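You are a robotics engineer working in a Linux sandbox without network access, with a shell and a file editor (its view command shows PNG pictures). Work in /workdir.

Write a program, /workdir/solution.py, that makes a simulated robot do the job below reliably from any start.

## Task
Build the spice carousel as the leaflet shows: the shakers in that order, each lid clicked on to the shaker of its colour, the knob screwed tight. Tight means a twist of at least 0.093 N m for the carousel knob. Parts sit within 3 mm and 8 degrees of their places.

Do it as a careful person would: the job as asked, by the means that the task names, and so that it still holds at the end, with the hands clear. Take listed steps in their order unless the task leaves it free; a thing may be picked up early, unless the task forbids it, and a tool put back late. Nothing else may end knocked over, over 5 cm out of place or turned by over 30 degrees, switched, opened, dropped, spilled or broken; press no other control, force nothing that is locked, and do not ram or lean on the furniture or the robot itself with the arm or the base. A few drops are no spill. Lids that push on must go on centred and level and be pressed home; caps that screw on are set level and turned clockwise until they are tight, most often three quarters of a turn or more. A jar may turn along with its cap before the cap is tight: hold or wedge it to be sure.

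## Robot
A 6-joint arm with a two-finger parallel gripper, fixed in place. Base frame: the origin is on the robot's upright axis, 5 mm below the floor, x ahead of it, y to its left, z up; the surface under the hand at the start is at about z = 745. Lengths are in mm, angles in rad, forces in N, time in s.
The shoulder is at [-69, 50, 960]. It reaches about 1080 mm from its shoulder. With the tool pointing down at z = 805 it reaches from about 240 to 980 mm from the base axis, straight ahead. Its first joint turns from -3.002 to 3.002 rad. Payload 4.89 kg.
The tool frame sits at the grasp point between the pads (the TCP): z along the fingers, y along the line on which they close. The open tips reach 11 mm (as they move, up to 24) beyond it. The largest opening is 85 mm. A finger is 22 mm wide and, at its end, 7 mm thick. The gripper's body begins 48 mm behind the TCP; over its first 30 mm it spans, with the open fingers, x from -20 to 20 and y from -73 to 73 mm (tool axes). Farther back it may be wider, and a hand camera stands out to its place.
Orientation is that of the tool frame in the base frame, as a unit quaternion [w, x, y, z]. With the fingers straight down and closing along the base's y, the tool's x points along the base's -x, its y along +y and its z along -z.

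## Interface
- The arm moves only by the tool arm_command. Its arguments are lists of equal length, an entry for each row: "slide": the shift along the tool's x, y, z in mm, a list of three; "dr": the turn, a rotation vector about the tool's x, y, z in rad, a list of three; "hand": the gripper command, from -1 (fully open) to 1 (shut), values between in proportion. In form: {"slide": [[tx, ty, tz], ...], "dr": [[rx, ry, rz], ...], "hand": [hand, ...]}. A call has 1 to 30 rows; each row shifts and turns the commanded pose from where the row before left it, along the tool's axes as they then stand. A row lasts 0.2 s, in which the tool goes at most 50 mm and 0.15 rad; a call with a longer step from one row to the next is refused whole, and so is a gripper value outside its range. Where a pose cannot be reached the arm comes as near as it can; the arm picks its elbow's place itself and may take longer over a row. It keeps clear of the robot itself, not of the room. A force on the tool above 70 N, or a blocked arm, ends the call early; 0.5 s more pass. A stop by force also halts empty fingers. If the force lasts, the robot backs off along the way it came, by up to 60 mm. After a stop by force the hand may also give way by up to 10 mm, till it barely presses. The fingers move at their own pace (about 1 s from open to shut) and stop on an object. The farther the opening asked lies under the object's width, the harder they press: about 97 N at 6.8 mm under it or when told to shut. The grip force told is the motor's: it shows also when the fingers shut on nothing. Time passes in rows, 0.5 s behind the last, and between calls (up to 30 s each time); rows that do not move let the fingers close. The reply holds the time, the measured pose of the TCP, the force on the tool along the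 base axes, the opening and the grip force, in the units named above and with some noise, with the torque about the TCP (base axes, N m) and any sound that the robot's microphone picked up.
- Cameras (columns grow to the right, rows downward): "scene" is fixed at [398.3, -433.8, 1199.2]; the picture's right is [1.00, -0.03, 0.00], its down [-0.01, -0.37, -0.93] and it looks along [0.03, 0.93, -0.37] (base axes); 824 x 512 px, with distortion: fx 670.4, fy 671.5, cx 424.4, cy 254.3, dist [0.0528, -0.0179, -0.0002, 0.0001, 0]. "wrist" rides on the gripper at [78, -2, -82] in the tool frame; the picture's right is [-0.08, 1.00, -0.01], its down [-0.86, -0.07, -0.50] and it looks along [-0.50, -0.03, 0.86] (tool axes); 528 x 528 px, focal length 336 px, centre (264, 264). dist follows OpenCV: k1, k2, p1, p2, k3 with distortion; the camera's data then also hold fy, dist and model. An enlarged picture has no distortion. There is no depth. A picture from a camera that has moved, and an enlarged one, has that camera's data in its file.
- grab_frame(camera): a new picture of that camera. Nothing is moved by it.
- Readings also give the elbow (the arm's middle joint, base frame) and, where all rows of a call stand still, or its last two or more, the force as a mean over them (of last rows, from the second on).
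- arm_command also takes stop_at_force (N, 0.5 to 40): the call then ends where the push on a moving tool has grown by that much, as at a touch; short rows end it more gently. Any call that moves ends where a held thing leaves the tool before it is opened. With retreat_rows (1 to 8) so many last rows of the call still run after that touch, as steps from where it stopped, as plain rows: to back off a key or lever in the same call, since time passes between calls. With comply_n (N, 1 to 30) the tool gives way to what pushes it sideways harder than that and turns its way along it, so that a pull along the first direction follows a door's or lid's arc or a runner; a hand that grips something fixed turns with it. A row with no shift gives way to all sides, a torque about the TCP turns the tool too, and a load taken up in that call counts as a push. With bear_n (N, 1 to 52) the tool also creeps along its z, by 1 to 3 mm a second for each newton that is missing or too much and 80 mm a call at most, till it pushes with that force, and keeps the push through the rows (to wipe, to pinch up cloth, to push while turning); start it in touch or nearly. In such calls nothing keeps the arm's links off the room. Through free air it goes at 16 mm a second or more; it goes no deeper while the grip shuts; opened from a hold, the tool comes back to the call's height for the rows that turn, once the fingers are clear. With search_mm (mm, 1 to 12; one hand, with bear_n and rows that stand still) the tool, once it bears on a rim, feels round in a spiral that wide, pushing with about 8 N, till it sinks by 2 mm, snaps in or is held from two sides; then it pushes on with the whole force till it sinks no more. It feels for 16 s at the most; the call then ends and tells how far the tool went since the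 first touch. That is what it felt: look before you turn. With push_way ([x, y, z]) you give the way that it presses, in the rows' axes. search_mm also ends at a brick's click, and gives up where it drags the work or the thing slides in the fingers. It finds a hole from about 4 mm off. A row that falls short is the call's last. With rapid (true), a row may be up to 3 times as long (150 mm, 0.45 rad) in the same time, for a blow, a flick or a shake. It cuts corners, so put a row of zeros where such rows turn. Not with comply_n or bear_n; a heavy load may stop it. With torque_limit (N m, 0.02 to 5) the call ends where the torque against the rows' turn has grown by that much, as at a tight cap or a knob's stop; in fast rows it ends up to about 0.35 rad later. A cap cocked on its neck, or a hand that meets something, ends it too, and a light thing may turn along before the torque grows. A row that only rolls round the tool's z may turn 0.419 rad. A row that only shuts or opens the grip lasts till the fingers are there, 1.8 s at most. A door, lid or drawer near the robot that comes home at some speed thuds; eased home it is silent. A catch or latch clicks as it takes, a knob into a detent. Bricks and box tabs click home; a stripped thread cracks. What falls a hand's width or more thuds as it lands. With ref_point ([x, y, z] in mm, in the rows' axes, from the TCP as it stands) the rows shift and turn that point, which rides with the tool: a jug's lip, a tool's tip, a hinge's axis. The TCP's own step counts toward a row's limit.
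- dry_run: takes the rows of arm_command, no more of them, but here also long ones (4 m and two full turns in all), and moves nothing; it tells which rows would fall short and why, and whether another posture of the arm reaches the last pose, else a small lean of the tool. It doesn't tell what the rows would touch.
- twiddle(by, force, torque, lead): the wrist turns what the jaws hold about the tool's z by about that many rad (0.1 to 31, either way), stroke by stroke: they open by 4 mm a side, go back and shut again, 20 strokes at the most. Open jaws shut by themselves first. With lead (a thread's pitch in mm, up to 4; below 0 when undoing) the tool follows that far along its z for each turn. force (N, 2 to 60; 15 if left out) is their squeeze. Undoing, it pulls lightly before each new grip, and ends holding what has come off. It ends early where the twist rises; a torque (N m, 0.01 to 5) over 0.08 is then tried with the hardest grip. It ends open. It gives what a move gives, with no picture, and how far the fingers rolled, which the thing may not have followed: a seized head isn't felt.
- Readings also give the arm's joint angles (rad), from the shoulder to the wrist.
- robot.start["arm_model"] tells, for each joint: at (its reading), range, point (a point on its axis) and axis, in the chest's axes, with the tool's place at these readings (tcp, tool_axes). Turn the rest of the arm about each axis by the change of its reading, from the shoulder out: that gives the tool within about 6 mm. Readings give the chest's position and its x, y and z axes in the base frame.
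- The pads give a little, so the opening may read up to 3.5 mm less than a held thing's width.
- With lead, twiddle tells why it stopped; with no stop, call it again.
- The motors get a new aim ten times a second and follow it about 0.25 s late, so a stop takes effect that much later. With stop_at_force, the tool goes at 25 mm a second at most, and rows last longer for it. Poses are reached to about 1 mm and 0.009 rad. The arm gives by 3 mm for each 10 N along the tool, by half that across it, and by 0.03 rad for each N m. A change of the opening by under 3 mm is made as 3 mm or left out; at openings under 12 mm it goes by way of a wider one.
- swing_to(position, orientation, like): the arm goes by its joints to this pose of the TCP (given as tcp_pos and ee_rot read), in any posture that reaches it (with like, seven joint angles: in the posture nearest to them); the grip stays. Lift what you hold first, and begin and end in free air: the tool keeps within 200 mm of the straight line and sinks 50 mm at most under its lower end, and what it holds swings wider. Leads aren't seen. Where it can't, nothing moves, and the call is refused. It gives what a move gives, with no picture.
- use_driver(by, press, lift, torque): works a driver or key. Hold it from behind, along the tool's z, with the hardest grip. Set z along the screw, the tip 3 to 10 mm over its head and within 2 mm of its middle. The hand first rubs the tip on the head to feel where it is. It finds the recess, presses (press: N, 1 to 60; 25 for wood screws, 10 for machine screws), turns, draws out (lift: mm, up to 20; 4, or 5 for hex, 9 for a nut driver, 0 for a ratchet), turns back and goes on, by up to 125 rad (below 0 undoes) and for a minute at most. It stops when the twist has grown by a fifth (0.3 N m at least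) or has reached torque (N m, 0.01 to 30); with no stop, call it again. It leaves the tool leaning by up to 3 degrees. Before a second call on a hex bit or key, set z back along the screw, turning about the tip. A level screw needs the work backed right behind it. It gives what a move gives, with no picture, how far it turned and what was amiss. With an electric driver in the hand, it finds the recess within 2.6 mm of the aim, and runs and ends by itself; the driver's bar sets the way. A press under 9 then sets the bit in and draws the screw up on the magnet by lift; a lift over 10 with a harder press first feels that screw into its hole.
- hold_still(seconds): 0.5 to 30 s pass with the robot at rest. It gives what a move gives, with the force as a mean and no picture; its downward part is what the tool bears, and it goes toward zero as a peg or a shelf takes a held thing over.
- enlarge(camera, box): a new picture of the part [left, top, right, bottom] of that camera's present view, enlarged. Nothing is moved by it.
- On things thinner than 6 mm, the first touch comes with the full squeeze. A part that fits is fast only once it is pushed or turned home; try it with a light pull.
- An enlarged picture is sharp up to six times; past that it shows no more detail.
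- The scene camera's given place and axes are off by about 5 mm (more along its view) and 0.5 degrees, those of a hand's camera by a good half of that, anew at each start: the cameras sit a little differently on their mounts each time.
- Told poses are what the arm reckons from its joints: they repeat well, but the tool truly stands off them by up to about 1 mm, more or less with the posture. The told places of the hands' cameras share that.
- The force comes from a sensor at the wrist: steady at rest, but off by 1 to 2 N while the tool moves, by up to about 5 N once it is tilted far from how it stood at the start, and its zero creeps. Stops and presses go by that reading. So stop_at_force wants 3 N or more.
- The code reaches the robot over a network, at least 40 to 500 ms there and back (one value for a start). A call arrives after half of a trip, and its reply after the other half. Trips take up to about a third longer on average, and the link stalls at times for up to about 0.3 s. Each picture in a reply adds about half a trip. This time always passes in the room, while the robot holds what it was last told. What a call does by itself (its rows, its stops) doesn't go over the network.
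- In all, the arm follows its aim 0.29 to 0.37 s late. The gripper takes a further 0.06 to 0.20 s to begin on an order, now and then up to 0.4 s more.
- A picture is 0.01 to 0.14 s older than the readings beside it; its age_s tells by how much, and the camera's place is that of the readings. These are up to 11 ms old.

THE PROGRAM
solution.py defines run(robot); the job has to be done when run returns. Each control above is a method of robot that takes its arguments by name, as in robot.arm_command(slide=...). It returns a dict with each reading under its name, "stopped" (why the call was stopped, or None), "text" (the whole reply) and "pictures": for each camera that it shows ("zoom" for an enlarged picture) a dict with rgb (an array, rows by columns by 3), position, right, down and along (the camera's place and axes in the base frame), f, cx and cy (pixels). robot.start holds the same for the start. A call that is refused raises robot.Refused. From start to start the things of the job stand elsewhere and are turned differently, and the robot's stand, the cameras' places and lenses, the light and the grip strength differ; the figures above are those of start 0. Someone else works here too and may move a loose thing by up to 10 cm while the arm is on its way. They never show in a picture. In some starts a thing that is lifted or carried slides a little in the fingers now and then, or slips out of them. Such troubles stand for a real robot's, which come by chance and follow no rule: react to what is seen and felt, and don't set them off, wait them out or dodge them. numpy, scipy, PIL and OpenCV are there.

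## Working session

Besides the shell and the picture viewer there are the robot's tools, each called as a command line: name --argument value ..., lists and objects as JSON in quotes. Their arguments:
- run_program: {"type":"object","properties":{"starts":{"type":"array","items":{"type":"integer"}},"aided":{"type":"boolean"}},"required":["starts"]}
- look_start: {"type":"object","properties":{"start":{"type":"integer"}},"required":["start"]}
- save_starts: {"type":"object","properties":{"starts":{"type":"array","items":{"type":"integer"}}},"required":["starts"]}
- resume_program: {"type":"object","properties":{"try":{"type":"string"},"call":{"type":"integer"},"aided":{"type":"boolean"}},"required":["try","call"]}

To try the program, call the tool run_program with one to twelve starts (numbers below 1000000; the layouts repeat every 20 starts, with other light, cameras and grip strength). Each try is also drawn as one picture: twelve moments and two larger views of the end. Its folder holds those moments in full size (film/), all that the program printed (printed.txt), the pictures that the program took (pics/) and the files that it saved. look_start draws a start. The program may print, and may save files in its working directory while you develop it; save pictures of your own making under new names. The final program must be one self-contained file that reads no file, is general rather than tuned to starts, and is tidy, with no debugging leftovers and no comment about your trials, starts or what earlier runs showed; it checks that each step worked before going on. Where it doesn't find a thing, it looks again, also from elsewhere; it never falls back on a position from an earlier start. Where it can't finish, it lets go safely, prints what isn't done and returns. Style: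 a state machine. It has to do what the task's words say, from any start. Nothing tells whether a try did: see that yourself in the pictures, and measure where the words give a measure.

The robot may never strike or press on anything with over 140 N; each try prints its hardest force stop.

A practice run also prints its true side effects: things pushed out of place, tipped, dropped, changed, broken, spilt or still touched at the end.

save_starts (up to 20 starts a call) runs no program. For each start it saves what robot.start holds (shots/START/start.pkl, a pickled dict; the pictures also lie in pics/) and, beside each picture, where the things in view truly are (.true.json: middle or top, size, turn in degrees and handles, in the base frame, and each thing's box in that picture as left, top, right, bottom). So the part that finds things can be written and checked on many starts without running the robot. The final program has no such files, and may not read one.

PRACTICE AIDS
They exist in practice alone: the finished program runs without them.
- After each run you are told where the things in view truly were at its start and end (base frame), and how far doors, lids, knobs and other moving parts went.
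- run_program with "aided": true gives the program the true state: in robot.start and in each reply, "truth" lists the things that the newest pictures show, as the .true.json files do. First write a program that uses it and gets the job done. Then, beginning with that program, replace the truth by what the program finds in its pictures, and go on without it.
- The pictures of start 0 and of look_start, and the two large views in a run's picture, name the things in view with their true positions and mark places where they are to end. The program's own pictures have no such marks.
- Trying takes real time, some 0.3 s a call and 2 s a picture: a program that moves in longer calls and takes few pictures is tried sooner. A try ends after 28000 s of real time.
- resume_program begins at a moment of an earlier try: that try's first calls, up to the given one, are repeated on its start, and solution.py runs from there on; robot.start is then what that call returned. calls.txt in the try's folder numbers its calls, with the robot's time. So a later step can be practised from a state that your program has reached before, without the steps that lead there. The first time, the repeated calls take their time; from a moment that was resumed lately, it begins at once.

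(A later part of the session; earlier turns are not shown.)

```bash
cd /workdir && cat src/50_job.py src/90_run.py
```

```text
# ----------------------------------------------------------- state machine

class State(enum.Enum):
    FIND_FOOT = enum.auto()
    READ_LEAFLET = enum.auto()
    SURVEY = enum.auto()
    LOCATE = enum.auto()
    PICK = enum.auto()
    SET_DOWN = enum.auto()
    CARRY = enum.auto()
    LOWER = enum.auto()
    SCREW = enum.auto()
    PRESS = enum.auto()
    INSPECT = enum.auto()
    RECOVER = enum.auto()
    GIVE_UP = enum.auto()
    FINISH = enum.auto()
    DONE = enum.auto()


class Job:
    """Takes the leaflet's steps one by one: locate, pick, carry, fit, inspect.

    Each state is the method of its name. It returns the next state, or raises a Setback.
    """

    def __init__(self, robot):
        self.arm = Arm(robot)
        self.scene = robot.start["pictures"]["scene"]
        self.world = self.seats = self.place = None
        self.steps = ["foot", "ring", "turntable", "knob"]
        self.fastened = set()
        self.setbacks = collections.defaultdict(list)
        self.set_downs = collections.Counter()

    def run(self, state=State.FIND_FOOT):
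        while state is not State.DONE:
            dbg("STATE", state.name, self.step, self.arm.reply["clock"], snap(self, state))
            try:
                state = getattr(self, state.name.lower())()
            except Setback as setback:
                print(f"{state.name} ({self.step}): {setback}")
                dbg("SETBACK", state.name, self.step, setback)
                state = self.after_setback(state)
        print("Not done: " + ", ".join(self.steps_left) if self.steps_left else "The carousel is built.")

    def after_setback(self, state):
        if state in (State.GIVE_UP, State.FINISH):
            return State(state.value + 1)
        self.setbacks[self.step].append(state)
        return State.RECOVER if len(self.setbacks[self.step]) < MOST_SETBACKS else State.GIVE_UP

    @property
    def steps_left(self):
        return [name for name in self.steps if not self.world or name not in self.world.built]

    @property
    def step(self):
        """The name of the part that is to be fitted next."""
        return next(iter(self.steps_left), None)

    # ------------------------------------------------------ moving and looking

    def travel(self, goal):
        self.arm.move_freely(*self.world.route(goal))
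        if self.world.held:
            self.check_grip()

    def rise(self):
        """Lifts the hand straight up, clear of what it has worked on."""
        world, arm = self.world, self.arm
        height = world.headroom(arm.aim.p) + world.underside(arm.aim.R) + 3 - arm.aim.p[2]
        if height > 0:
            arm.move_freely(arm.aim.moved(min(height, 10) * UP), world.within_reach(arm.aim.moved(height * UP)), pace=15.0)

    def look(self, point=None, radius=None, subject=None):
        """A view in which the held part, and shakers that stand before the subject, are masked."""
        world, view = self.world, self.arm.look(point, radius)
        if world.held and subject is not world.held:
            view.hide((self.arm.pose @ world.in_hand)(skin_points(world.held.kind) * (world.scale + 0.06)))
        if subject and subject is not world.held:
            depth = np.linalg.norm(subject.middle(world.scale) - view.camera.p) + subject.shape.radius - 21
            for thing in world.things():
                if (thing.kind == "shaker" and level_distance(thing.middle(world.scale), subject.middle(world.scale)) > 25
                        and 60 < np.linalg.norm(thing.middle(world.scale) - view.camera.p) < depth):
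                    view.hide(thing.pose((hull_points(21.5, 46) + 16 * UP) * world.scale))
        return view

    def close_views(self, part, count=3, masked=True):
        """Enlarged views of the part from several sides; masked, they leave out the shakers that stand before it."""
        middle = part.middle(self.world.scale)
        radius = np.hypot(part.shape.radius, part.shape.height / 2) + (12 if masked else 30)
        views = []
        for ahead, aside in ((0.33, -0.36), (0.33, 0.36), (0.15, 0.0))[:count]:
            self.travel(self.world.viewpoint(middle, 165 + 1.3 * radius, ahead + 0.001 * radius, aside))
            views.append(self.look(middle, radius, part if masked else None))
        return views

    def overviews(self, places, height):
        """Whole pictures from above these places (x, y) of the board's frame."""
        world, views = self.world, []
        R = tool_down(bearing(world.frame.R[:, 1]))
        for u, v in places:
            tool = world.within_reach(Pose(world.frame([u, v, height]) - R @ self.arm.mount.p, R))
            if world.clearance(tool, self.arm.width) > 25:
                self.travel(tool)
                views.append(self.look())
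        return views

    def looks_right(self, part, views):
        """Whether the thing at the part's pose has the part's colour or, if that is the ring, its hole."""
        if part.kind == "ring":
            return part.pose.tilt > 1 or has_bore(part, self.world.scale, views)
        shade = part_tint(part, self.world.scale, views) if part.colour else None
        dbg("tint", part.name, None if shade is None else shade - self.world.cast)
        if shade is None:
            return not part.colour
        costs = colour_costs(shade - self.world.cast)
        return costs[COLOURS.index(part.colour)] < costs.min() + 0.2

    def last_look(self, part):
        """Just before a grasp: how far the part is from where it was measured, if the camera can see it from here."""
        scale = self.world.scale
        view = self.look(part.middle(scale), part.shape.radius + 25, part)
        if share_in_view(part.shape, part.pose, scale, view) < 0.5:
            return np.zeros(3)
        pose, quality = fit_shape(part.shape, part.pose, scale, [view], [3, 2, 1, 0.5], (5, 5, 0.1), 1e-3)
        dbg("last look", pose.p - part.pose.p, quality)
        if quality < 0.3 or level_distance(pose.p, part.pose.p) > 3:
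            raise Setback(f"the {part.name} has moved")
        return pose.p - part.pose.p

    def track_carousel(self):
        """Measures where the carousel stands and how its turntable has spun; looks round if it has been moved."""
        world, scale = self.world, self.world.scale
        base = world.base
        pose, quality = fit_base(base, scale, self.close_views(base, 2))
        dbg("track", base.name, pose.p - base.pose.p, np.degrees(rotvec_of(pose.R @ base.pose.R.T)[2]), quality)
        if quality < 0.28:
            u, v, _ = world.frame.inverse()(world.centre)
            views = self.overviews([(u - 110, v - 150), (u + 110, v - 150)], 430)
            world.shift_carousel(find_base(base, scale, views))
            pose, quality = fit_base(base, scale, self.close_views(base, 2))
            dbg("track again", pose.p, quality)
        if quality < 0.22:
            raise Setback("the carousel is not seen")
        world.shift_carousel(pose)
        if any(part.kind == "shaker" for part in world.built.values()):
            world.match_shakers(self.close_views(base, 2, masked=False))

    # ---------------------------------------------------------------- holding

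    def holds_part(self):
        return bool(self.world.held) and -3.8 < self.arm.width - self.world.girth(self.world.held) < 2.5

    def check_grip(self):
        if not self.holds_part():
            raise Setback(f"the fingers are {self.arm.width} mm apart, so they don't hold the {self.world.held.name}")

    def measure_hold(self):
        """Measures how the part sits in the hand."""
        self.check_grip()
        world, arm, part = self.world, self.arm, self.world.held
        part.pose = arm.pose @ world.in_hand
        view = self.look(part.middle(world.scale), np.hypot(part.shape.radius, part.shape.height / 2) + 6, part)
        pose, part.quality = fit_held(part.shape, arm.pose, world.in_hand, world.scale, view)
        dbg("hold", part.name, world.in_hand.p, world.in_hand.axis, "->", pose.p, pose.axis, part.quality, arm.width, world.girth(part))
        if part.quality < SEEN:
            raise Setback(f"the {part.name} is not seen in the hand")
        world.in_hand = pose

    def let_go(self):
        """Opens the fingers a little and rises clear of the part."""
        world, arm, part = self.world, self.arm, self.world.held
        part.pose = arm.pose @ world.in_hand
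        world.held, world.loose[part.name] = None, part
        arm.grip(world.girth(part) + 10)
        self.rise()

    def regrip(self, point, wrist):
        """Opens the fingers, turns the last joint to wrist, and takes the knob anew with the TCP at point."""
        arm, girth = self.arm, self.world.girth(self.world.held)
        arm.grip(girth + 10)
        arm.roll(wrist - arm.wrist)
        arm.resync()
        arm.move_freely(Pose(point, align(arm.aim.axis, -UP) @ arm.aim.R), pace=3.0)
        arm.pinch(girth)
        self.check_grip()

    def tool_for(self, place):
        """The tool's pose that puts the held part on place's axis, rolled as little as may be."""
        part = self.arm.aim @ self.world.in_hand
        return Pose(place.p, align(part.axis, place.axis) @ part.R) @ self.world.in_hand.inverse()

    def height_left(self):
        """How far the held part is above its place."""
        return float((self.arm.pose @ self.world.in_hand).p[2] - self.place.p[2])

    def sink(self):
        """Lowers the held part toward its place until it bears on something; returns the height that is left."""
        touched = self.arm.feel(self.tool_for(self.place.moved(-9 * UP)), 8)
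        dbg("lowered", self.height_left(), self.arm.force)
        self.check_grip()
        if not touched and not self.arm.heard_click:
            raise Setback("its seat was not felt")
        return self.height_left()

    def home_of(self, part):
        """Where the middle of the part's underside ends up."""
        world, scale = self.world, self.world.scale
        if part.kind == "shaker":
            seat = SEAT_CIRCLE * heading(self.seats.index(part.colour) * 2 * np.pi / 5) + SEAT_FLOOR * UP
            return world.built["turntable"].pose(seat * scale)
        if part.kind == "lid":
            return world.built[f"{part.colour} shaker"].pose(LID_SEAT * scale * UP)
        height = {"ring": FOOT_TOP, "turntable": FOOT_TOP + SHAPES["ring"].height, "knob": KNOB_SEAT}[part.kind]
        return world.centre + height * scale * UP

    def is_home(self, part, proud=0.0):
        """Whether the part is in its place, or at most proud above it. The turntable may have spun a little."""
        home, centre, p = self.home_of(part), self.world.centre, part.pose.p
        return (abs(level_distance(p, centre) - level_distance(home, centre)) < 2.8 and level_distance(p, home) < 9
                and -3.5 < p[2] - home[2] < 2.2 + proud and part.pose.tilt < 0.1)

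    def plan_place(self):
        """Chooses how the held part is turned in its place; returns the tool's pose for it."""
        world, part = self.world, self.world.held
        spins = np.arange(5) * 2 * np.pi / 5 - np.pi / 2 if part.kind == "turntable" else np.arange(48) * np.pi / 24
        places = [Pose(self.home_of(part), world.frame.R @ turn(spin * UP)) for spin in spins]
        self.place = world.plan_placing(part, world.in_hand, places)
        if self.place is None:
            raise Setback(f"the {part.name} can't be put in place as it is held")
        return self.place @ world.in_hand.inverse()

    def sight_place(self):
        """From above the held part's place, looks past it at the carousel and corrects that place."""
        world, part = self.world, self.world.held
        base = world.base
        view = self.look(base.middle(world.scale), 100, base)
        pose, quality = fit_base(base, world.scale, [view])
        dbg("sight", base.name, pose.p - base.pose.p, np.degrees(rotvec_of(pose.R @ base.pose.R.T)[2]), quality)
        if quality >= 0.25:
            world.shift_carousel(pose)
        elif part.kind != "lid":
            raise Setback("the carousel is not where it was")
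        if part.kind == "lid":
            shaker = world.built[f"{part.colour} shaker"]
            view = self.look(shaker.middle(world.scale), 50, shaker)
            pose, quality = fit_shape(shaker.shape, shaker.pose, world.scale, [view], NARROWING, (2, 2, 0.05), 1e-3)
            dbg("base", shaker.name, pose.p - shaker.pose.p, quality, self.looks_right(shaker, [view]))
            if quality < 0.3:
                raise Setback(f"the {shaker.name} is not where it was")
            shaker.pose = pose
        self.place = Pose(self.home_of(part), self.place.R)

    def entry(self):
        """The pose of the held part as it meets the spindle, the rim of its seat or the shaker's mouth."""
        depth = {"ring": SPINDLE_TOP - FOOT_TOP, "turntable": SPINDLE_TOP - FOOT_TOP - SHAPES["ring"].height,
                 "knob": SPINDLE_TOP - KNOB_SEAT, "shaker": SEAT_RIM - SEAT_FLOOR, "lid": SHAPES["shaker"].height - LID_SEAT}
        return self.place.moved(depth[self.world.held.kind] * self.world.scale * UP)

    # ------------------------------------------------------------------ states

    def find_foot(self):
        """Looks for the foot, first where the scene camera points, and calibrates the wrist camera on it."""
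        arm, scene = self.arm, self.scene
        middle = scene["position"] + scene["along"] * (TABLE_GUESS + 85 - scene["position"][2]) / scene["along"][2]
        height = TABLE_GUESS + 415
        arm.mount_error = Pose([0, 0, 0])
        arm.move_freely(Pose(at_height(arm.aim.p, height), arm.aim.R))
        for swing, radius in ((0, 600), (0.2, 520), (0.6, 620), (1.1, 600), (-0.2, 720), (-0.6, 620), (-1.1, 600)):
            yaws = np.linspace(bearing(arm.aim.p), bearing(middle) + swing, 4)[1:]
            arm.move_freely(*(Pose(radius * heading(yaw) + height * UP, tool_down(yaw)) for yaw in yaws))
            first = arm.look()
            foot, _ = find_foot(first, Pose(arm.pose.p, turn(UP * (yaws[-1] - np.pi / 2))), TABLE_GUESS)
            if foot is None:
                continue
            world, views, aim = World(arm, foot, 1.0), [], foot.p + 40 * UP
            for roll, ahead, aside, lean in ((0, 0.3, 0, 0), (1.5, 0.35, 0.2, 0), (0, 0.35, 0, -0.5),
                                             (-1.5, 0.35, -0.2, 0), (0, 0.3, 0, 0.45)):
                tool = world.within_reach(world.stance(aim, bearing(aim) + roll, 310, ahead, aside, lean))
                if world.clearance(tool, arm.width) > 25:
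                    arm.move_freely(*world.route(tool))
                    views.append(arm.look(aim, 100))
            if len(views) < 4:
                continue
            foot, scale, error, quality = calibrate(views, foot, unit(foot.p - first.camera.p))
            dbg("cal", foot.p, scale * 100, error.p, np.degrees(rotvec_of(error.R)), quality, len(views))
            if quality > SEEN:
                arm.mount_error = error
                self.world = World(arm, foot, scale)
                return State.READ_LEAFLET
        raise Setback("the carousel's foot is not found")

    def read_leaflet(self):
        """Finds the board and the leaflet behind it, and reads the order of the shakers."""
        world = self.world
        world.frame, world.bounds = find_board(self.overviews([(-230, -190), (230, -190)], 430), world.frame)
        for shift, distance, lean in ((0, 400, -0.6), (60, 370, -0.5), (-60, 440, -0.7), (120, 420, -0.4)):
            aim = world.frame([0, 225, 120])
            tool = world.stance(aim, bearing(world.frame.R[:, 1]), distance, 0.2, 0, lean)
            self.travel(tool.moved(shift * world.frame.R[:, 0]))
            view = self.look(aim, 215)
            sheet = find_leaflet(view, world.frame)
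            order, seats = read_leaflet(view, sheet) if sheet else (None, None)
            if order and seats:
                world.sheet, self.seats = sheet, seats
                self.steps += [f"{colour} {kind}" for kind in ("shaker", "lid") for colour in order]
                return State.SURVEY
        raise Setback("the leaflet can't be read")

    def survey(self):
        """Maps all parts that are still loose, looking again from other places while the next one is missing."""
        world, views = self.world, []
        rounds = (([(-270, -50), (-270, -270), (-50, -270), (170, -270), (390, -270), (390, -50), (170, -50), (-50, -50)], 420),
                  ([(-420, 40), (-420, -180), (-160, -360), (-160, -160), (60, -160), (60, -360), (280, -360),
                    (280, -160), (560, -330), (560, -150), (560, 60), (340, 80)], 370))
        self.arm.opening = 85.0
        for places, height in rounds:
            views += self.overviews(places, height)
            world.map_parts(views, self.steps_left)
            if self.step not in world.loose or world.loose[self.step].quality < SURE - 0.1 * (self.step == "turntable"):
                *colour, kind = self.step.split()
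                self.track_carousel()
                world.search_carousel(self.close_views(world.base, masked=False), self.step,
                                      self.home_of(Part(kind, None, 0.0, *colour)))
            if self.step in world.loose:
                return State.LOCATE
        raise Setback(f"the {self.step} is not found")

    def locate(self):
        """Measures the next part from close by."""
        world, part = self.world, self.world.loose.get(self.step)
        if part is None:
            return State.SURVEY
        self.arm.opening = 85.0
        if part.kind == "turntable":  # once in the hand, it hides the foot
            self.track_carousel()
        views = self.close_views(part)
        pose, quality = fit_either_way(part.kind, part.pose, world.scale, views)
        dbg("locate", part.name, pose.p, np.degrees(pose.tilt), quality, "moved", pose.p - part.pose.p, "above board", pose.p[2] - world.board)
        part.pose = pivoted(pose, 0.8 * part.shape.height, UP) if pose.tilt * part.shape.radius < 2 else pose
        if quality < 0.45 or not self.looks_right(part, views):
            world.mistaken.append(world.loose.pop(part.name))
            raise Setback(f"the {part.name} is not where it was seen")
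        if part.kind == "lid" and self.is_home(part, LID_TRAVEL):
            return State.INSPECT if part.name in self.fastened else State.PRESS
        return State.INSPECT if part.kind != "knob" and self.is_home(part) else State.PICK

    def pick(self):
        """Grasps the next part and lifts it."""
        world, arm, part = self.world, self.arm, self.world.loose[self.step]
        grasp, opening, direct = world.plan_grasp(part)
        dbg("grasp", grasp.p, "slant", np.degrees(angle_between(grasp.axis, -UP)), "roll", world.awkwardness(grasp), opening, direct, world.clearance(grasp, opening, part))
        arm.opening = opening
        hover = world.hover_over(grasp)
        self.travel(hover)
        shift = self.last_look(part)
        grasp, part.pose = grasp.moved(shift), part.pose.moved(shift)
        if arm.feel(grasp, 6) and np.linalg.norm(arm.pose.p - grasp.p) > 2.5:
            del world.loose[part.name]
            raise Setback(f"the fingers met something on the way to the {part.name}")
        arm.pinch(world.girth(part))
        world.held, world.in_hand = world.loose.pop(part.name), arm.pose.inverse() @ part.pose
        self.check_grip()
        if part.kind == "knob" and self.is_home(part, KNOB_TRAVEL):
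            self.place = Pose(self.home_of(part))
            return State.SCREW
        hover = world.hover_over(grasp)
        arm.move_freely(arm.aim.toward(hover, 0.1), hover, pace=20.0)
        self.measure_hold()
        return State.CARRY if direct else State.SET_DOWN

    def set_down(self):
        """Sets the held part on a free spot of the board, to take it anew from there."""
        world, arm, part = self.world, self.arm, self.world.held
        self.place = world.plan_rest(part, world.in_hand)
        if self.place is None:
            raise Setback("there is no place to set it down")
        self.travel((self.place @ world.in_hand.inverse()).moved(25 * UP))
        if part.quality >= SEEN:
            self.measure_hold()
        goal = self.tool_for(self.place)
        arm.move_freely(goal.moved(18 * UP), pace=10.0)
        if not arm.feel(goal.moved(-14 * UP), 4):
            raise Setback("the board was not felt")
        dbg("set down", self.height_left())
        self.let_go()
        if part.pose.tilt < 0.5:
            part.pose = pivoted(part.pose, 0.0, UP)
        self.set_downs[self.step] += 1
        return State.LOCATE if self.set_downs[self.step] < MOST_SETBACKS else State.GIVE_UP

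    def carry(self):
        """Brings the part over its place and lines the two up."""
        world, arm, part = self.world, self.arm, self.world.held
        self.travel(self.plan_place().moved((world.board + 148 - self.place.p[2]) * UP))
        if part.kind != "turntable":
            self.sight_place()
            self.travel(self.tool_for(self.entry().moved(20 * UP)))
        self.measure_hold()
        start = self.tool_for(self.entry().moved(4 * UP))
        arm.move_freely(start, pace=6.0)
        arm.settle(start)
        dbg("lined up", arm.pose.p - start.p, arm.force)
        return State.LOWER

    def lower(self):
        """Lowers the part down the spindle, into its seat or on to its shaker, until it rests there."""
        arm, kind = self.arm, self.world.held.kind
        allowed = 2.8 + {"knob": KNOB_TRAVEL, "lid": LID_TRAVEL}.get(kind, 0)
        arm.heard_click = False
        if self.sink() > allowed:
            self.measure_hold()  # it may have slid in the fingers
        if self.height_left() > allowed and not arm.heard_click:
            arm.search()
            self.place = Pose(at_height((arm.pose @ self.world.in_hand).p, self.place.p[2]), self.place.R)
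            dbg("searched", self.height_left(), arm.force)
            arm.move_freely(arm.aim.moved(4 * UP), pace=3.0)
            arm.resync()
            if self.sink() > allowed and not arm.heard_click:
                raise Setback("it sticks")
        if kind == "knob":
            return State.SCREW
        self.let_go()
        return State.PRESS if kind == "lid" else State.INSPECT

    def screw(self):
        """Runs the knob down the thread stroke by stroke, and tightens it while pushing the foot on to the board."""
        world, arm, knob = self.world, self.arm, self.world.held
        tightenings = list(TIGHTENINGS)
        grasp = at_height((arm.aim @ world.in_hand).p, (arm.pose @ world.in_hand).p[2] + tip_reach(world.girth(knob)) + 4)
        for _ in range(24):
            before = arm.wrist
            snug = arm.twist(grasp, max(2.1 - before, 1.0), 0.145, bear_n=4, torque_limit=0.05)
            dbg("stroke", arm.pose.p - grasp, arm.wrist - before, arm.force)
            if arm.wrist - before > 0.9:
                tightenings = list(TIGHTENINGS)
                grasp[2] -= THREAD_PITCH * (arm.wrist - before) / (2 * np.pi)
            if snug and tightenings:
                push, torque = tightenings.pop(0)
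                self.regrip(grasp, -0.5)
                arm.bear(push)
                if arm.twist(grasp, 0.5, 0.02, bear_n=push, torque_limit=torque):
                    self.fastened.add(knob.name)
                    self.let_go()
                    return State.INSPECT
            if not tightenings:
                break
            self.regrip(grasp, -2.1)
        raise Setback("the knob does not get tight")

    def press(self):
        """Pushes the lid home with the shut finger tips, harder and harder until it clicks."""
        world, arm, lid = self.world, self.arm, self.world.loose[self.step]
        top = at_height(lid.pose.p, self.home_of(lid)[2] + lid.shape.height * world.scale)
        touch = Pose(top + tip_reach(0) * UP, align(arm.aim.axis, -UP) @ arm.aim.R)
        if not arm.heard_click:
            arm.grip(0)
            self.travel(touch.moved(12 * UP))
            if not arm.feel(touch.moved(-7 * UP), 5):
                raise Setback("the lid was not felt")
            dbg("lid touch", arm.pose.p - touch.p)
            for force in (20, 32, 42, 52):
                if not arm.heard_click:
                    arm.bear(force)
                    dbg("pressed", force, arm.pose.p - touch.p, arm.force)
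            if not arm.heard_click:
                arm.move(arm.aim.moved(-3 * UP), pace=1.0)
            arm.move_freely(touch.moved(6 * UP), pace=6.0)
            self.rise()
        if not arm.heard_click:
            raise Setback("the lid did not click")
        self.fastened.add(lid.name)
        arm.heard_click = False
        return State.INSPECT

    def inspect(self):
        """Looks whether the part that was just fitted sits in its place."""
        world, part = self.world, self.world.loose[self.step]
        part.pose = Pose(self.home_of(part), align(part.pose.axis, UP) @ part.pose.R)
        self.arm.opening = 85.0
        views = self.close_views(part, count=2)
        part.pose, quality = fit_part(part.shape, part.pose, world.scale, views, tilt_play=0.05)
        dbg("inspect", part.name, part.pose.p - self.home_of(part), np.degrees(part.pose.tilt), quality)
        if quality < SEEN or not self.is_home(part):
            raise Setback(f"the {part.name} does not sit in its place")
        part.pose = pivoted(part.pose, 0.7 * part.shape.height, UP)
        if part.kind == "turntable":  # its first seat is the one at the front
            part.pose = min(fifths(part.pose), key=lambda pose: pose.R[:, 0] @ world.frame.R[:, 1])
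        world.built[part.name] = world.loose.pop(part.name)
        return State.LOCATE if self.step else State.FINISH

    def recover(self):
        """Gets the hand clear after a setback, and takes the step up again from where things now are."""
        world, arm, failed = self.world, self.arm, self.setbacks[self.step]
        if world is None:
            return State.FIND_FOOT
        lost = bool(world.held) and not self.holds_part()
        if lost:
            world.held = None
            arm.grip(arm.width + 12)
        elif world.held and failed[-1] is State.SCREW:
            self.let_go()
        self.rise()
        if self.seats is None:
            return State.READ_LEAFLET
        if world.held and (world.held.quality < SEEN or len(failed) % 2 == 0):
            return State.SET_DOWN
        if lost or (world.held and world.held.kind != "turntable"):
            self.track_carousel()
        return State.CARRY if world.held else State.LOCATE

    def give_up(self):
        """Puts down what the hand still holds."""
        if self.world and self.holds_part():
            self.rise()
            self.set_down()
        return State.FINISH

    def finish(self):
        """Takes the open hand away from the work."""
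        world, arm = self.world, self.arm
        if world:
            if self.holds_part():
                arm.feel(Pose(at_height(arm.aim.p, world.board), arm.aim.R), 4)
                self.let_go()
            world.held = None
            self.rise()
            arm.opening = 85.0
            self.travel(world.stance(world.centre, bearing(world.centre), 450, 0.5))
        return State.DONE


def run(robot):
    Job(robot).run()
```

```bash
cd /workdir && cat src/30_arm.py; cat dev/devhead.py dev/x2.py dev/lib.py dev/mkresume.py dev/seg dev/ed.py; cat dev/rep.py
```

```text
# --------------------------------------------------------------------- arm

class Setback(Exception):
    """A step did not work; the state machine decides what to try next."""


def tip_reach(width):
    """How far the finger tips stand beyond the TCP at this opening."""
    return float(np.sqrt(57.15 ** 2 - (min(width, 85.0) / 2 - 5) ** 2) - 33.0)


def hand_boxes(width):
    """The gripper as boxes (low corner, high corner) in the tool frame: the fingers' ends, the links, the body."""
    tip, pad = tip_reach(width), width / 2
    finger = [((-11, pad, tip - 38), (11, pad + 8, tip)),
              ((-8, pad + 8, tip - 38), (8, pad + 14, tip - 7)),
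              ((-14, pad, tip - 43), (14, pad + 23, tip - 37)),
              ((-14, pad, -85), (14, min(pad + 32, 74), tip - 43))]
    fingers = [box for a, b in finger for box in ((a, b), ((a[0], -b[1], a[2]), (b[0], -a[1], b[2])))]
    body = [((-20, -45, -80), (20, 45, -48)), ((-20, -70, -90), (20, 70, -62)),
            ((38, -22, -120), (108, 22, -68)), ((-62, -22, -120), (-20, 22, -70))]
    return np.array(fingers + body, float)


def box_corners(box, margin=0.0):
    return np.array(list(itertools.product(*zip(box[0] - margin, box[1] + margin))))


class Linkage:
    """Where the arm's links are for a pose of the tool, in the posture that it starts in."""

    def __init__(self, start):
        model = start["arm_model"]
        point, axis = np.array(model["point"]), np.array(model["axis"])
        self.base = point[0] + start["chest position"]
        self.offset = (point[5] - point[0]) @ axis[1]
        self.upper, self.fore = (np.linalg.norm(np.cross(point[j] - point[i], axis[1])) for i, j in ((1, 3), (3, 4)))
        self.side = (point[5] - point[4]) @ axis[1]
        self.link = abs((point[6] - point[5]) @ axis[5])
        self.stem = abs((np.array(model["tcp"]) - point[5]) @ axis[6])

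    def spheres(self, tool):
        """Rows of (x, y, z, radius) that cover wrist and forearm; None if the pose is out of reach."""
        head = tool.p - self.stem * tool.axis
        span = level_distance(head, self.base)
        if span < 2.2 * self.offset:
            return None
        normal = heading(bearing(head - self.base) - np.arcsin(self.offset / span) + np.pi / 2)
        ahead = unit(np.cross(tool.axis, normal))
        wrist = head - self.link * ahead
        chord = wrist - self.base - self.offset * normal
        length = np.linalg.norm(chord)
        if (not 230 < length < self.upper + self.fore - 12 or abs(tool.axis @ normal) > 0.88
                or angle_between(-tool.R[:, 0], ahead) > 2.6):
            return None
        bend = np.arccos((length ** 2 + self.fore ** 2 - self.upper ** 2) / (2 * length * self.fore))
        back = turn(normal * bend) @ -unit(chord)
        stem = [(*(tool.p - d * tool.axis), 43) for d in (110, 135, 160, 190)]
        hinge = wrist - self.side * normal
        joints = [(*p, 68) for p in (head - 35 * tool.axis, head, (head + wrist) / 2, wrist, wrist - 35 * ahead,
                                     (wrist + hinge) / 2, hinge - 35 * normal)]
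        fore = [(*(hinge + d * back), 68) for d in (0, 60, 120, 180)]
        return np.array(stem + joints + fore)


class Arm:
    """The robot's controls, in poses of the base frame."""

    def __init__(self, robot):
        self.robot = robot
        self.linkage = Linkage(robot.start)
        self.opening = 85.0
        self.heard_click = False
        self.take(robot.start)
        self.aim = self.pose
        self.mount_error = Pose([0, 0, 0])
        self.lens = View(robot.start["pictures"]["wrist"], self.mount_error)
        self.told_mount = self.pose.inverse() @ self.lens.told

    def take(self, reply):
        w, x, y, z = reply["ee_rot"]
        self.reply = reply
        self.pose = Pose(reply["tcp_pos"], Rotation.from_quat([x, y, z, w]).as_matrix())
        self.force = np.array(reply["wrist_force"], float)
        self.width = reply["gripper_width"]
        self.wrist = reply["joint angles"][-1]

    def call(self, control, **arguments):
        try:
            reply = getattr(self.robot, control)(**arguments)
        except self.robot.Refused as refusal:
            raise Setback(f"the robot refused {control}: {refusal}") from refusal
        sounds = " ".join(line for line in reply["text"].splitlines() if line.startswith("heard"))
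        self.heard_click |= "snap" in sounds or "click" in sounds
        return reply

    def resync(self):
        """Reckons the commanded pose from the measured one and from how far the arm gives."""
        give = self.pose.R @ (np.array([0.15, 0.15, 0.3]) * (self.force @ self.pose.R))
        self.aim = self.pose.moved(-give if np.linalg.norm(self.force) > 5 else np.zeros(3))

    def rows(self, poses, **options):
        """Runs one row to each pose. Returns why the call was stopped, or None."""
        steps = [a.inverse() @ b for a, b in zip([self.aim] + poses, poses)]
        self.take(self.call("arm_command", slide=[s.p.tolist() for s in steps],
                            dr=[rotvec_of(s.R).tolist() for s in steps],
                            hand=[1 - self.opening / 42.5] * len(steps), **options))
        self.aim = poses[-1]
        astray = (np.linalg.norm(self.aim.p - self.pose.p) > 2.2
                  or np.linalg.norm(rotvec_of(self.aim.R.T @ self.pose.R)) > 0.02)
        if self.reply["stopped"] or astray or "bear_n" in options:
            self.resync()
        return self.reply["stopped"]

    def move(self, *waypoints, pace=40.0, **options):
        """Goes through the waypoints in straight lines, easing into the last. Returns why it stopped, or None."""
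        poses = []
        for a, b in zip((self.aim,) + waypoints, waypoints):
            need = max(np.linalg.norm(b.p - a.p) / pace, np.linalg.norm(rotvec_of(a.R.T @ b.R)) / 0.14)
            shares = list(np.linspace(0, 1, int(need) + 2)[1:])
            if b is waypoints[-1] and need > 0.3 and pace > 10:
                shares.insert(-1, 1 - 0.08 / need)
            poses += [a.toward(b, share) for share in shares]
        for batch in np.array_split(np.arange(len(poses)), (len(poses) + 29) // 30):
            if self.rows([poses[i] for i in batch], **options):
                break
        return self.reply["stopped"]

    def move_freely(self, *waypoints, pace=40.0):
        if self.move(*waypoints, pace=pace) or np.linalg.norm(self.pose.p - waypoints[-1].p) > 12:
            raise Setback(f"the arm did not get there: {self.reply['stopped']}")

    def feel(self, target, force):
        """Goes slowly to target; tells whether a touch of that force ended the move."""
        return bool(self.move(target, pace=5.0, stop_at_force=force))

    def settle(self, target):
        """Brings the measured pose, not just the commanded one, to target."""
        for _ in range(3):
            miss, twist = target.p - self.pose.p, rotvec_of(target.R @ self.pose.R.T)
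            if np.linalg.norm(miss) < 0.6 and np.linalg.norm(twist) < 0.006:
                break
            goal = Pose(self.aim.p + miss, turn(twist) @ self.aim.R)
            self.move_freely(goal.moved(3 * UP), goal, pace=10.0)
        self.aim = target

    def roll(self, angle):
        """Turns the hand briskly about its own axis."""
        self.rows([self.aim @ Pose([0, 0, 0], turn(UP * a)) for a in np.linspace(0, angle, int(abs(angle) / 0.4) + 2)[1:]])

    def twist(self, centre, angle, step, **options):
        """Turns the hand clockwise about the upright line through centre; tells whether a torque ended the turn."""
        count = int(np.clip(np.ceil(abs(angle) / step), 1, 30))
        turns = [Pose(centre, turn(-UP * a)) @ Pose(-centre) for a in np.linspace(0, angle, count + 1)[1:]]
        return "torque" in (self.rows([t @ self.aim for t in turns], **options) or "")

    def grip(self, opening):
        self.opening = float(np.clip(opening, 0, 85))
        self.rows([self.aim] * 2)

    def pinch(self, girth):
        """Shuts the fingers on a thing of that width, and harder still if the grip turns out weak."""
        self.grip(girth - 5.5)
        if self.reply["gripper_force"] < 35:
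            self.grip(girth - 9.5)

    def bear(self, force):
        """Pushes along the fingers with that force."""
        self.rows([self.aim] * 6, bear_n=force)

    def search(self):
        """Bears down lightly and feels round for the hole, or the pin, that the held part goes into."""
        self.rows([self.aim] * 3, bear_n=8, search_mm=3, push_way=(-self.aim.R[2]).tolist())

    @property
    def mount(self):
        return self.told_mount @ self.mount_error

    def look(self, point=None, radius=None):
        """A view of the wrist camera: the whole picture, or enlarged to a ball round point."""
        if point is None:
            picture = self.call("grab_frame", camera="wrist")["pictures"]["wrist"]
        else:
            self.lens.camera = self.pose @ self.mount
            uv = self.lens.project(point + radius * np.vstack([self.lens.camera.R.T, -self.lens.camera.R.T]))
            size = min(self.lens.rgb.shape[:2])
            side = int(np.clip(1.15 * np.ptp(uv, axis=0).max(), size / 6, size))
            left, top = (int(c) for c in np.clip(uv.mean(axis=0) - side / 2, 0, size - side))
            picture = self.call("enlarge", camera="wrist", box=[left, top, left + side, top + side])["pictures"]["zoom"]
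        view = View(picture, self.mount_error)
        self.pose = view.told @ self.told_mount.inverse()
        for box in hand_boxes(self.width)[:-3]:
            view.hide(self.pose(box_corners(box, 1.0)))
        return view




# ---- development wrapper
import pickle, time, traceback
np.set_printoptions(precision=2, suppress=True, linewidth=200)
LOG = []
LINES = []
TRUTH = {}
def dbg(*a):
    LINES.append(f"[{BASE[0] + len(LOG)}] " + " ".join(str(np.round(x, 2)) if isinstance(x, (float, np.floating)) else str(x) for x in a))
SNAPS = {}
BASE = [0]
def freeze(o):
    if isinstance(o, Spy): return ("@robot",)
    if isinstance(o, View): return ("@", "View", {k: freeze(v) for k, v in vars(o).items() if k in ("told", "camera", "f", "c")})
    if isinstance(o, State): return ("@state", o.name)
    if type(o).__name__ in ("Dev", "Job", "Arm", "World", "Pose", "Linkage"): return ("@", type(o).__name__.replace("Dev", "Job"), {k: freeze(v) for k, v in vars(o).items() if k not in ("scene", "reply")})
    if isinstance(o, Part): return ("@part", o.kind, freeze(o.pose), o.quality, o.colour)
    if type(o) is collections.defaultdict: return collections.defaultdict(list)
    if type(o) is dict: return {k: freeze(v) for k, v in o.items()}
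    if type(o) is list: return [freeze(v) for v in o]
    return o
def thaw(o, robot):
    if type(o) is tuple and o and isinstance(o[0], str) and o[0].startswith("@"):
        if o[0] == "@robot": return robot
        if o[0] == "@state": return State[o[1]]
        if o[0] == "@part": return Part(o[1], thaw(o[2], robot), o[3], o[4])
        x = object.__new__(globals()[o[1]]); vars(x).update(thaw(o[2], robot))
        if o[1] == "View": x.rgb = np.zeros((528, 528, 3), np.uint8)
        return x
    if type(o) is dict: return {k: thaw(v, robot) for k, v in o.items()}
    if type(o) is list: return [thaw(v, robot) for v in o]
    return o
def snap(job, state):
    import copy
    SNAPS[BASE[0] + len(LOG), state.name] = copy.deepcopy(freeze(job))
    return ""
class Spy:
    def __init__(self, robot):
        self.r = robot; self.start = robot.start; self.Refused = robot.Refused
        for t in robot.start.get("truth") or []: TRUTH[t["name"]] = t
    def __getattr__(self, name):
        def f(**k):
            r = getattr(self.r, name)(**k)
            for t in r.get("truth") or []: TRUTH[t["name"]] = t
            q = dict(r); q["pictures"] = {c: {a: b for a, b in p.items() if a != "rgb"} for c, p in r["pictures"].items()}
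            LOG.append((name, k, q))
            known = ("clock", "tcp_pos", "ee_rot", "wrist_force", "mean force", "torque", "gripper_", "joint", "elbow", "chest")
            extra = [l for l in r["text"].split("\n") if not l.startswith(known) and "times; it has" not in l and l.strip()]
            if extra and name not in ("grab_frame", "enlarge"):
                dbg("   ", name, {a: b for a, b in k.items() if a not in ("slide", "dr", "hand")}, " | ".join(extra).replace("the force on the tool changed by as much as was asked; the commanded pose now lies on the row's line, as far along as the tool got", "touch"), r.get("tcp_pos"), r.get("wrist_force"), r.get("torque"), r.get("gripper_width"))
            return r
        return f
_run = run
def run(robot):
    t = time.time()
    try:
        (globals().get("devrun") or _run)(Spy(robot))
    except Exception:
        dbg(traceback.format_exc()); print("CRASH")
    dbg("real", time.time() - t, "cpu", time.process_time())
    open("dbg.txt", "w").write("\n".join(LINES) + "\n")
    pickle.dump((robot.start, LOG), open("log.pkl", "wb"))
    pickle.dump(SNAPS, open("snaps.pkl", "wb"))

class Dev(Job):
    todo = collections.Counter()
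    rng = None
    def carry(self):
        world, arm = self.world, self.arm
        if Dev.todo[self.step] > 0:
            Dev.todo[self.step] -= 1
            goal = self.plan_place()
            goal = goal.moved((world.board + 148 - self.place.p[2]) * UP)
            d = Dev.rng.choice([0, 8, 20, 35, 50, 70, 100]) * (1.5 if self.step == "turntable" else 1)
            way = unit(at_height(arm.aim.p - goal.p, 0))
            self.travel(goal.moved((d + 30) * way))
            arm.opening = world.girth(world.held) + 5
            arm.move(goal.moved(d * way), pace=16.0)
            arm.grip(world.girth(world.held) - 9)
            dbg("DROP", self.step, d)
            raise Setback("emulated slip")
        return super().carry()
    def survey(self):
        try:
            return super().survey()
        finally:
            n = self.step.split()
            dbg("TRUTH", self.step, [(self.world.frame.inverse()(t["centre"]).round(), t["centre"], t["tilt"]) for k, t in TRUTH.items() if k.endswith(n[-1]) and (len(n) == 1 or k.startswith(n[0]))])
    def inspect(self):
        s = super().inspect()
        return s if sum(Dev.todo.values()) else State.DONE

def devrun(robot):
    job = Dev(robot)
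    seed = int(abs(robot.start["pictures"]["scene"]["position"][0]) * 1000)
    Dev.rng = np.random.default_rng(seed)
    k = TRUTH.get("carousel knob", {"centre": [0, 0]})["centre"]
    phase = 0 if k[0] > 400 else 1 if k[0] < 200 else 2
    Dev.todo.update([["ring", "turntable", "knob"] * 2, [c + " shaker" for c in COLOURS], [c + " lid" for c in COLOURS]][phase])
    job.run()
import pickle,sys,glob,json,time,os
exec(''.join(open(f).read() for f in sorted(glob.glob('/workdir/src/*.py'))))
sys.path.insert(0,'/workdir/dev')
from mont import mont
from PIL import Image
np.set_printoptions(precision=2,suppress=True,linewidth=200)
def dbg(*a): print(*[np.round(x,2) if isinstance(x,(float,np.floating)) else x for x in a])
def draw(v,shape,pose,scale,im=None,col=(0,255,255)):
    im=v.rgb.copy() if im is None else im
    P,T,w=shape.outline(pose,scale,v.camera.p,max(1.2,4*v.pixel_size(pose.p)))
    for u in v.project(P): cv2.circle(im,(int(u[0]*16),int(u[1]*16)),10,col,-1,cv2.LINE_AA,4)
    return im
def masked(v):
    im=v.rgb.copy(); c,_=cv2.findContours(v.free,cv2.RETR_LIST,cv2.CHAIN_APPROX_NONE); cv2.drawContours(im,c,-1,(255,0,255),1); return im
def rundir(n): a,b=str(n).split('_'); return f'/workdir/runs/{int(a):03d}_start{b}'
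def load(n):
    d=rundir(n); start,L=pickle.load(open(d+'/log.pkl','rb'))
    files=[f for f in sorted(glob.glob(d+'/pics/*.png'),key=lambda f:int(os.path.basename(f).split('_')[0])) if not os.path.basename(f).startswith('000')]
    k=0
    for name,a,r in L:
        for c,p in r['pictures'].items():
            p['file']=files[k] if k<len(files) else None; k+=1
    return start,L
def truth(start,L,upto=None):
    T={t['name']:t for t in start.get('truth') or []}
    for n,a,r in L[:upto]:
        for t in r.get('truth') or []: T[t['name']]=t
    return T
def view(start,L,i,err=None):
    err=err or Pose([0,0,0]); p=dict(list(L[i][2]['pictures'].values())[0]); p['rgb']=np.array(Image.open(p['file']).convert('RGB'))
    w=[start['gripper_width']]+[r['gripper_width'] for n,a,r in L[:i] if 'gripper_width' in r]
    q=start['ee_rot']; m=Pose(start['tcp_pos'],Rotation.from_quat(q[1:]+q[:1]).as_matrix()).inverse()@View(start['pictures']['wrist'],Pose([0,0,0])).told
    v=View(p,err); v.tool=v.told@m.inverse()
    for b in hand_boxes(w[-1])[:-3]: v.hide(v.tool(box_corners(b,1.0)))
    return v
def pics(L): return [i for i,l in enumerate(L) if l[2]['pictures']]

_dh=open('/workdir/dev/devhead.py').read(); exec(_dh[_dh.index('def thaw'):_dh.index('def snap')])
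def job_at(run,call):
    S=pickle.load(open(rundir(run)+'/snaps.pkl','rb')); k=[k for k in S if k[0]<=call][-1]; return thaw(S[k],None)
def views_in(run,a,b):
    s,L=load(run); j=job_at(run,a); base=min(k[0] for k in pickle.load(open(rundir(run)+'/snaps.pkl','rb')))
    out=[]
    for i in pics(L):
        if a<=i+base<b:
            p=dict(list(L[i][2]['pictures'].values())[0]); p['rgb']=np.array(Image.open(p['file']).convert('RGB'))
            w=[s['gripper_width']]+[r['gripper_width'] for n,_,r in L[:i] if 'gripper_width' in r]
            v=View(p,j.arm.mount_error); v.tool=v.told@j.arm.told_mount.inverse()
            for bx in hand_boxes(w[-1])[:-3]: v.hide(v.tool(box_corners(bx,1.0)))
            out.append(v)
    return j,out
import sys,pickle,base64,os
run,call=sys.argv[1],int(sys.argv[2]); a,b=run.split('_')
S=pickle.load(open(f'/workdir/runs/{int(a):03d}_start{b}/snaps.pkl','rb'))
keys=[k for k in S if k[0]==call and (len(sys.argv)<4 or sys.argv[3] in ('-',k[1]))]; k=keys[0]; print(k)
blob=base64.b64encode(pickle.dumps(S[k])).decode()
extra=sys.argv[4] if len(sys.argv)>4 else 'pass'
open('/workdir/dev/resume_gen.py','w').write(f'''
def devrun(robot):
    import base64
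    BASE[0] = {call}
    job = thaw(pickle.loads(base64.b64decode("{blob}")), robot)
    job.arm.reply = {{"clock": 0, "text": "", "stopped": None}}
    {extra}
    job.run(State["{k[1]}"])
''')
os.system('/workdir/build.sh dev/resume_gen.py')
awk -v a=$2 -v b=$3 '{n=substr($1,2)+0} n>=a&&n<=b' /workdir/runs/$1/dbg.txt | grep -v -E "${5:-held kept|STATE|tint|stop_at_force}" | cut -c1-${4:-170}; echo
import os; os.chdir('/workdir')
def sub(f,a,b,n=1):
    s=open(f).read(); assert s.count(a)>=1,(f,a); open(f,'w').write(s.replace(a,b) if n==0 else s.replace(a,b,n))
def span(f,a,b,new):
    s=open(f).read(); i=s.index(a); j=s.index(b,i) if b else len(s); open(f,'w').write(s[:i]+new+s[j:])
H,S,V,F,A,P,J=['src/'+n+'.py' for n in ('00_head','10_shapes','20_vision','22_find','30_arm','40_plan','50_job')]
import sys,glob,re,os,pickle,numpy as np
n=int(sys.argv[1])
for d in sorted(glob.glob(f'/workdir/runs/{n:03d}_*'),key=lambda d:int(d.split('start')[1])):
    if not os.path.exists(d+'/dbg.txt'): print(d,'no dbg'); continue
    L=open(d+'/dbg.txt').read().split('\n')
    def nums(key,idx):
        o=[]
        for l in L:
            m=re.match(r'\[\d+\] '+key,l)
            if m: o.append(float(re.findall(r'-?\d+\.?\d*',l[m.end():])[idx]))
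        return np.array(o or [np.nan])
    snaps=[re.search(r"bear_n': (\d+)",l).group(1) if 'bear_n' in l else 'low' for l in L if 'heard: snap' in l]
    clock=[l for l in L if ' STATE ' in l][-1].split()[-1]
    print('==',os.path.basename(d),open(d+'/printed.txt').read().strip().split('\n')[-1][:40],'| t',clock,L[-2][-26:],'| minq loc %.2f last %.2f hold %.2f track %.2f sight %.2f base %.2f insp %.2f'%(nums('locate',4).min(),nums('last look',3).min(),nums('hold',-3).min(),nums('track',-1).min(),nums('sight',-1).min(),nums('base',3).min(),nums('inspect',-1).min()),'| snaps',*snaps,'| strokes',sum(' stroke ' in l for l in L),'setdowns',sum('STATE SET_DOWN' in l for l in L))
    for l in L:
        if 'SETBACK' in l or 'Error' in l or 'track again' in l or ('heard' in l and 'snap' not in l): print('   ',l[:170])
        if 'MISSING' in l: print('   ',l[:8],'MISSING',l.count('MISSING'))
```

```bash
cd /workdir && ls runs | tail -20; ls runs/018_start44; grep -nE "^.{0,12}(map|SETBACK|locate|on carousel|DROP)" runs/018_start44/dbg.txt | cut -c1-260 | head -50
```

```text
014_start36
014_start37
014_start38
015_start24
015_start25
015_start27
015_start31
016_start24
016_start25
016_start27
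016_start31
017_start24
017_start35
018_start26
018_start29
018_start39
018_start40
018_start44
018_start45
018_start51
calls.txt
dbg.txt
film
film.png
log.pkl
pics
printed.txt
snaps.pkl
solution.py
7:[35] map turntable [640. 133. 773.] t0 q0.54; ring [ 461. -115.  743.] t12 q0.96; knob [538. 208. 752.] t4 q0.74; red shaker [ 469. -323.  773.] t0 q0.71; green shaker [ 585. -185.  774.] t1 q0.63; yellow shaker [ 548. -415.  766.] t2 q0.55; black shaker [ 6
11:[41] locate ring [ 463.34 -115.15  737.24] 16.68 0.83 moved [ 1.36 -0.59 -1.29] above board -3.13
19:[50] DROP ring 8
20:[50] SETBACK CARRY ring emulated slip
25:[72] map turntable [640. 133. 773.] t0 q0.55; ring [ 932. -349.  770.] t47 q0.60; knob [538. 208. 752.] t4 q0.72; red shaker [ 469. -323.  773.] t0 q0.71; green shaker [ 585. -185.  774.] t1 q0.64; yellow shaker [ 548. -415.  767.] t1 q0.54; black shaker [ 
29:[78] locate ring [ 931.08 -351.33  763.76] 48.18 0.09 moved [ 2.75 -2.54 -3.17] above board 23.39
30:[78] SETBACK LOCATE ring the ring is not where it was seen
34:[94] map turntable [640. 133. 773.] t0 q0.55; ring [ 954. -345.  746.] t47 q0.62; knob [538. 208. 751.] t4 q0.74; red shaker [ 469. -323.  774.] t0 q0.71; green shaker [ 585. -185.  774.] t1 q0.64; yellow shaker [ 548. -415.  767.] t2 q0.53; black shaker [ 
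37:[94] SETBACK LOCATE ring there is no place to look from
40:[94] SETBACK LOCATE ring there is no place to look from
43:[94] SETBACK LOCATE ring there is no place to look from
46:[94] SETBACK LOCATE ring there is no place to look from
49:[94] SETBACK LOCATE ring there is no place to look from
52:[94] SETBACK LOCATE ring there is no place to look from
```

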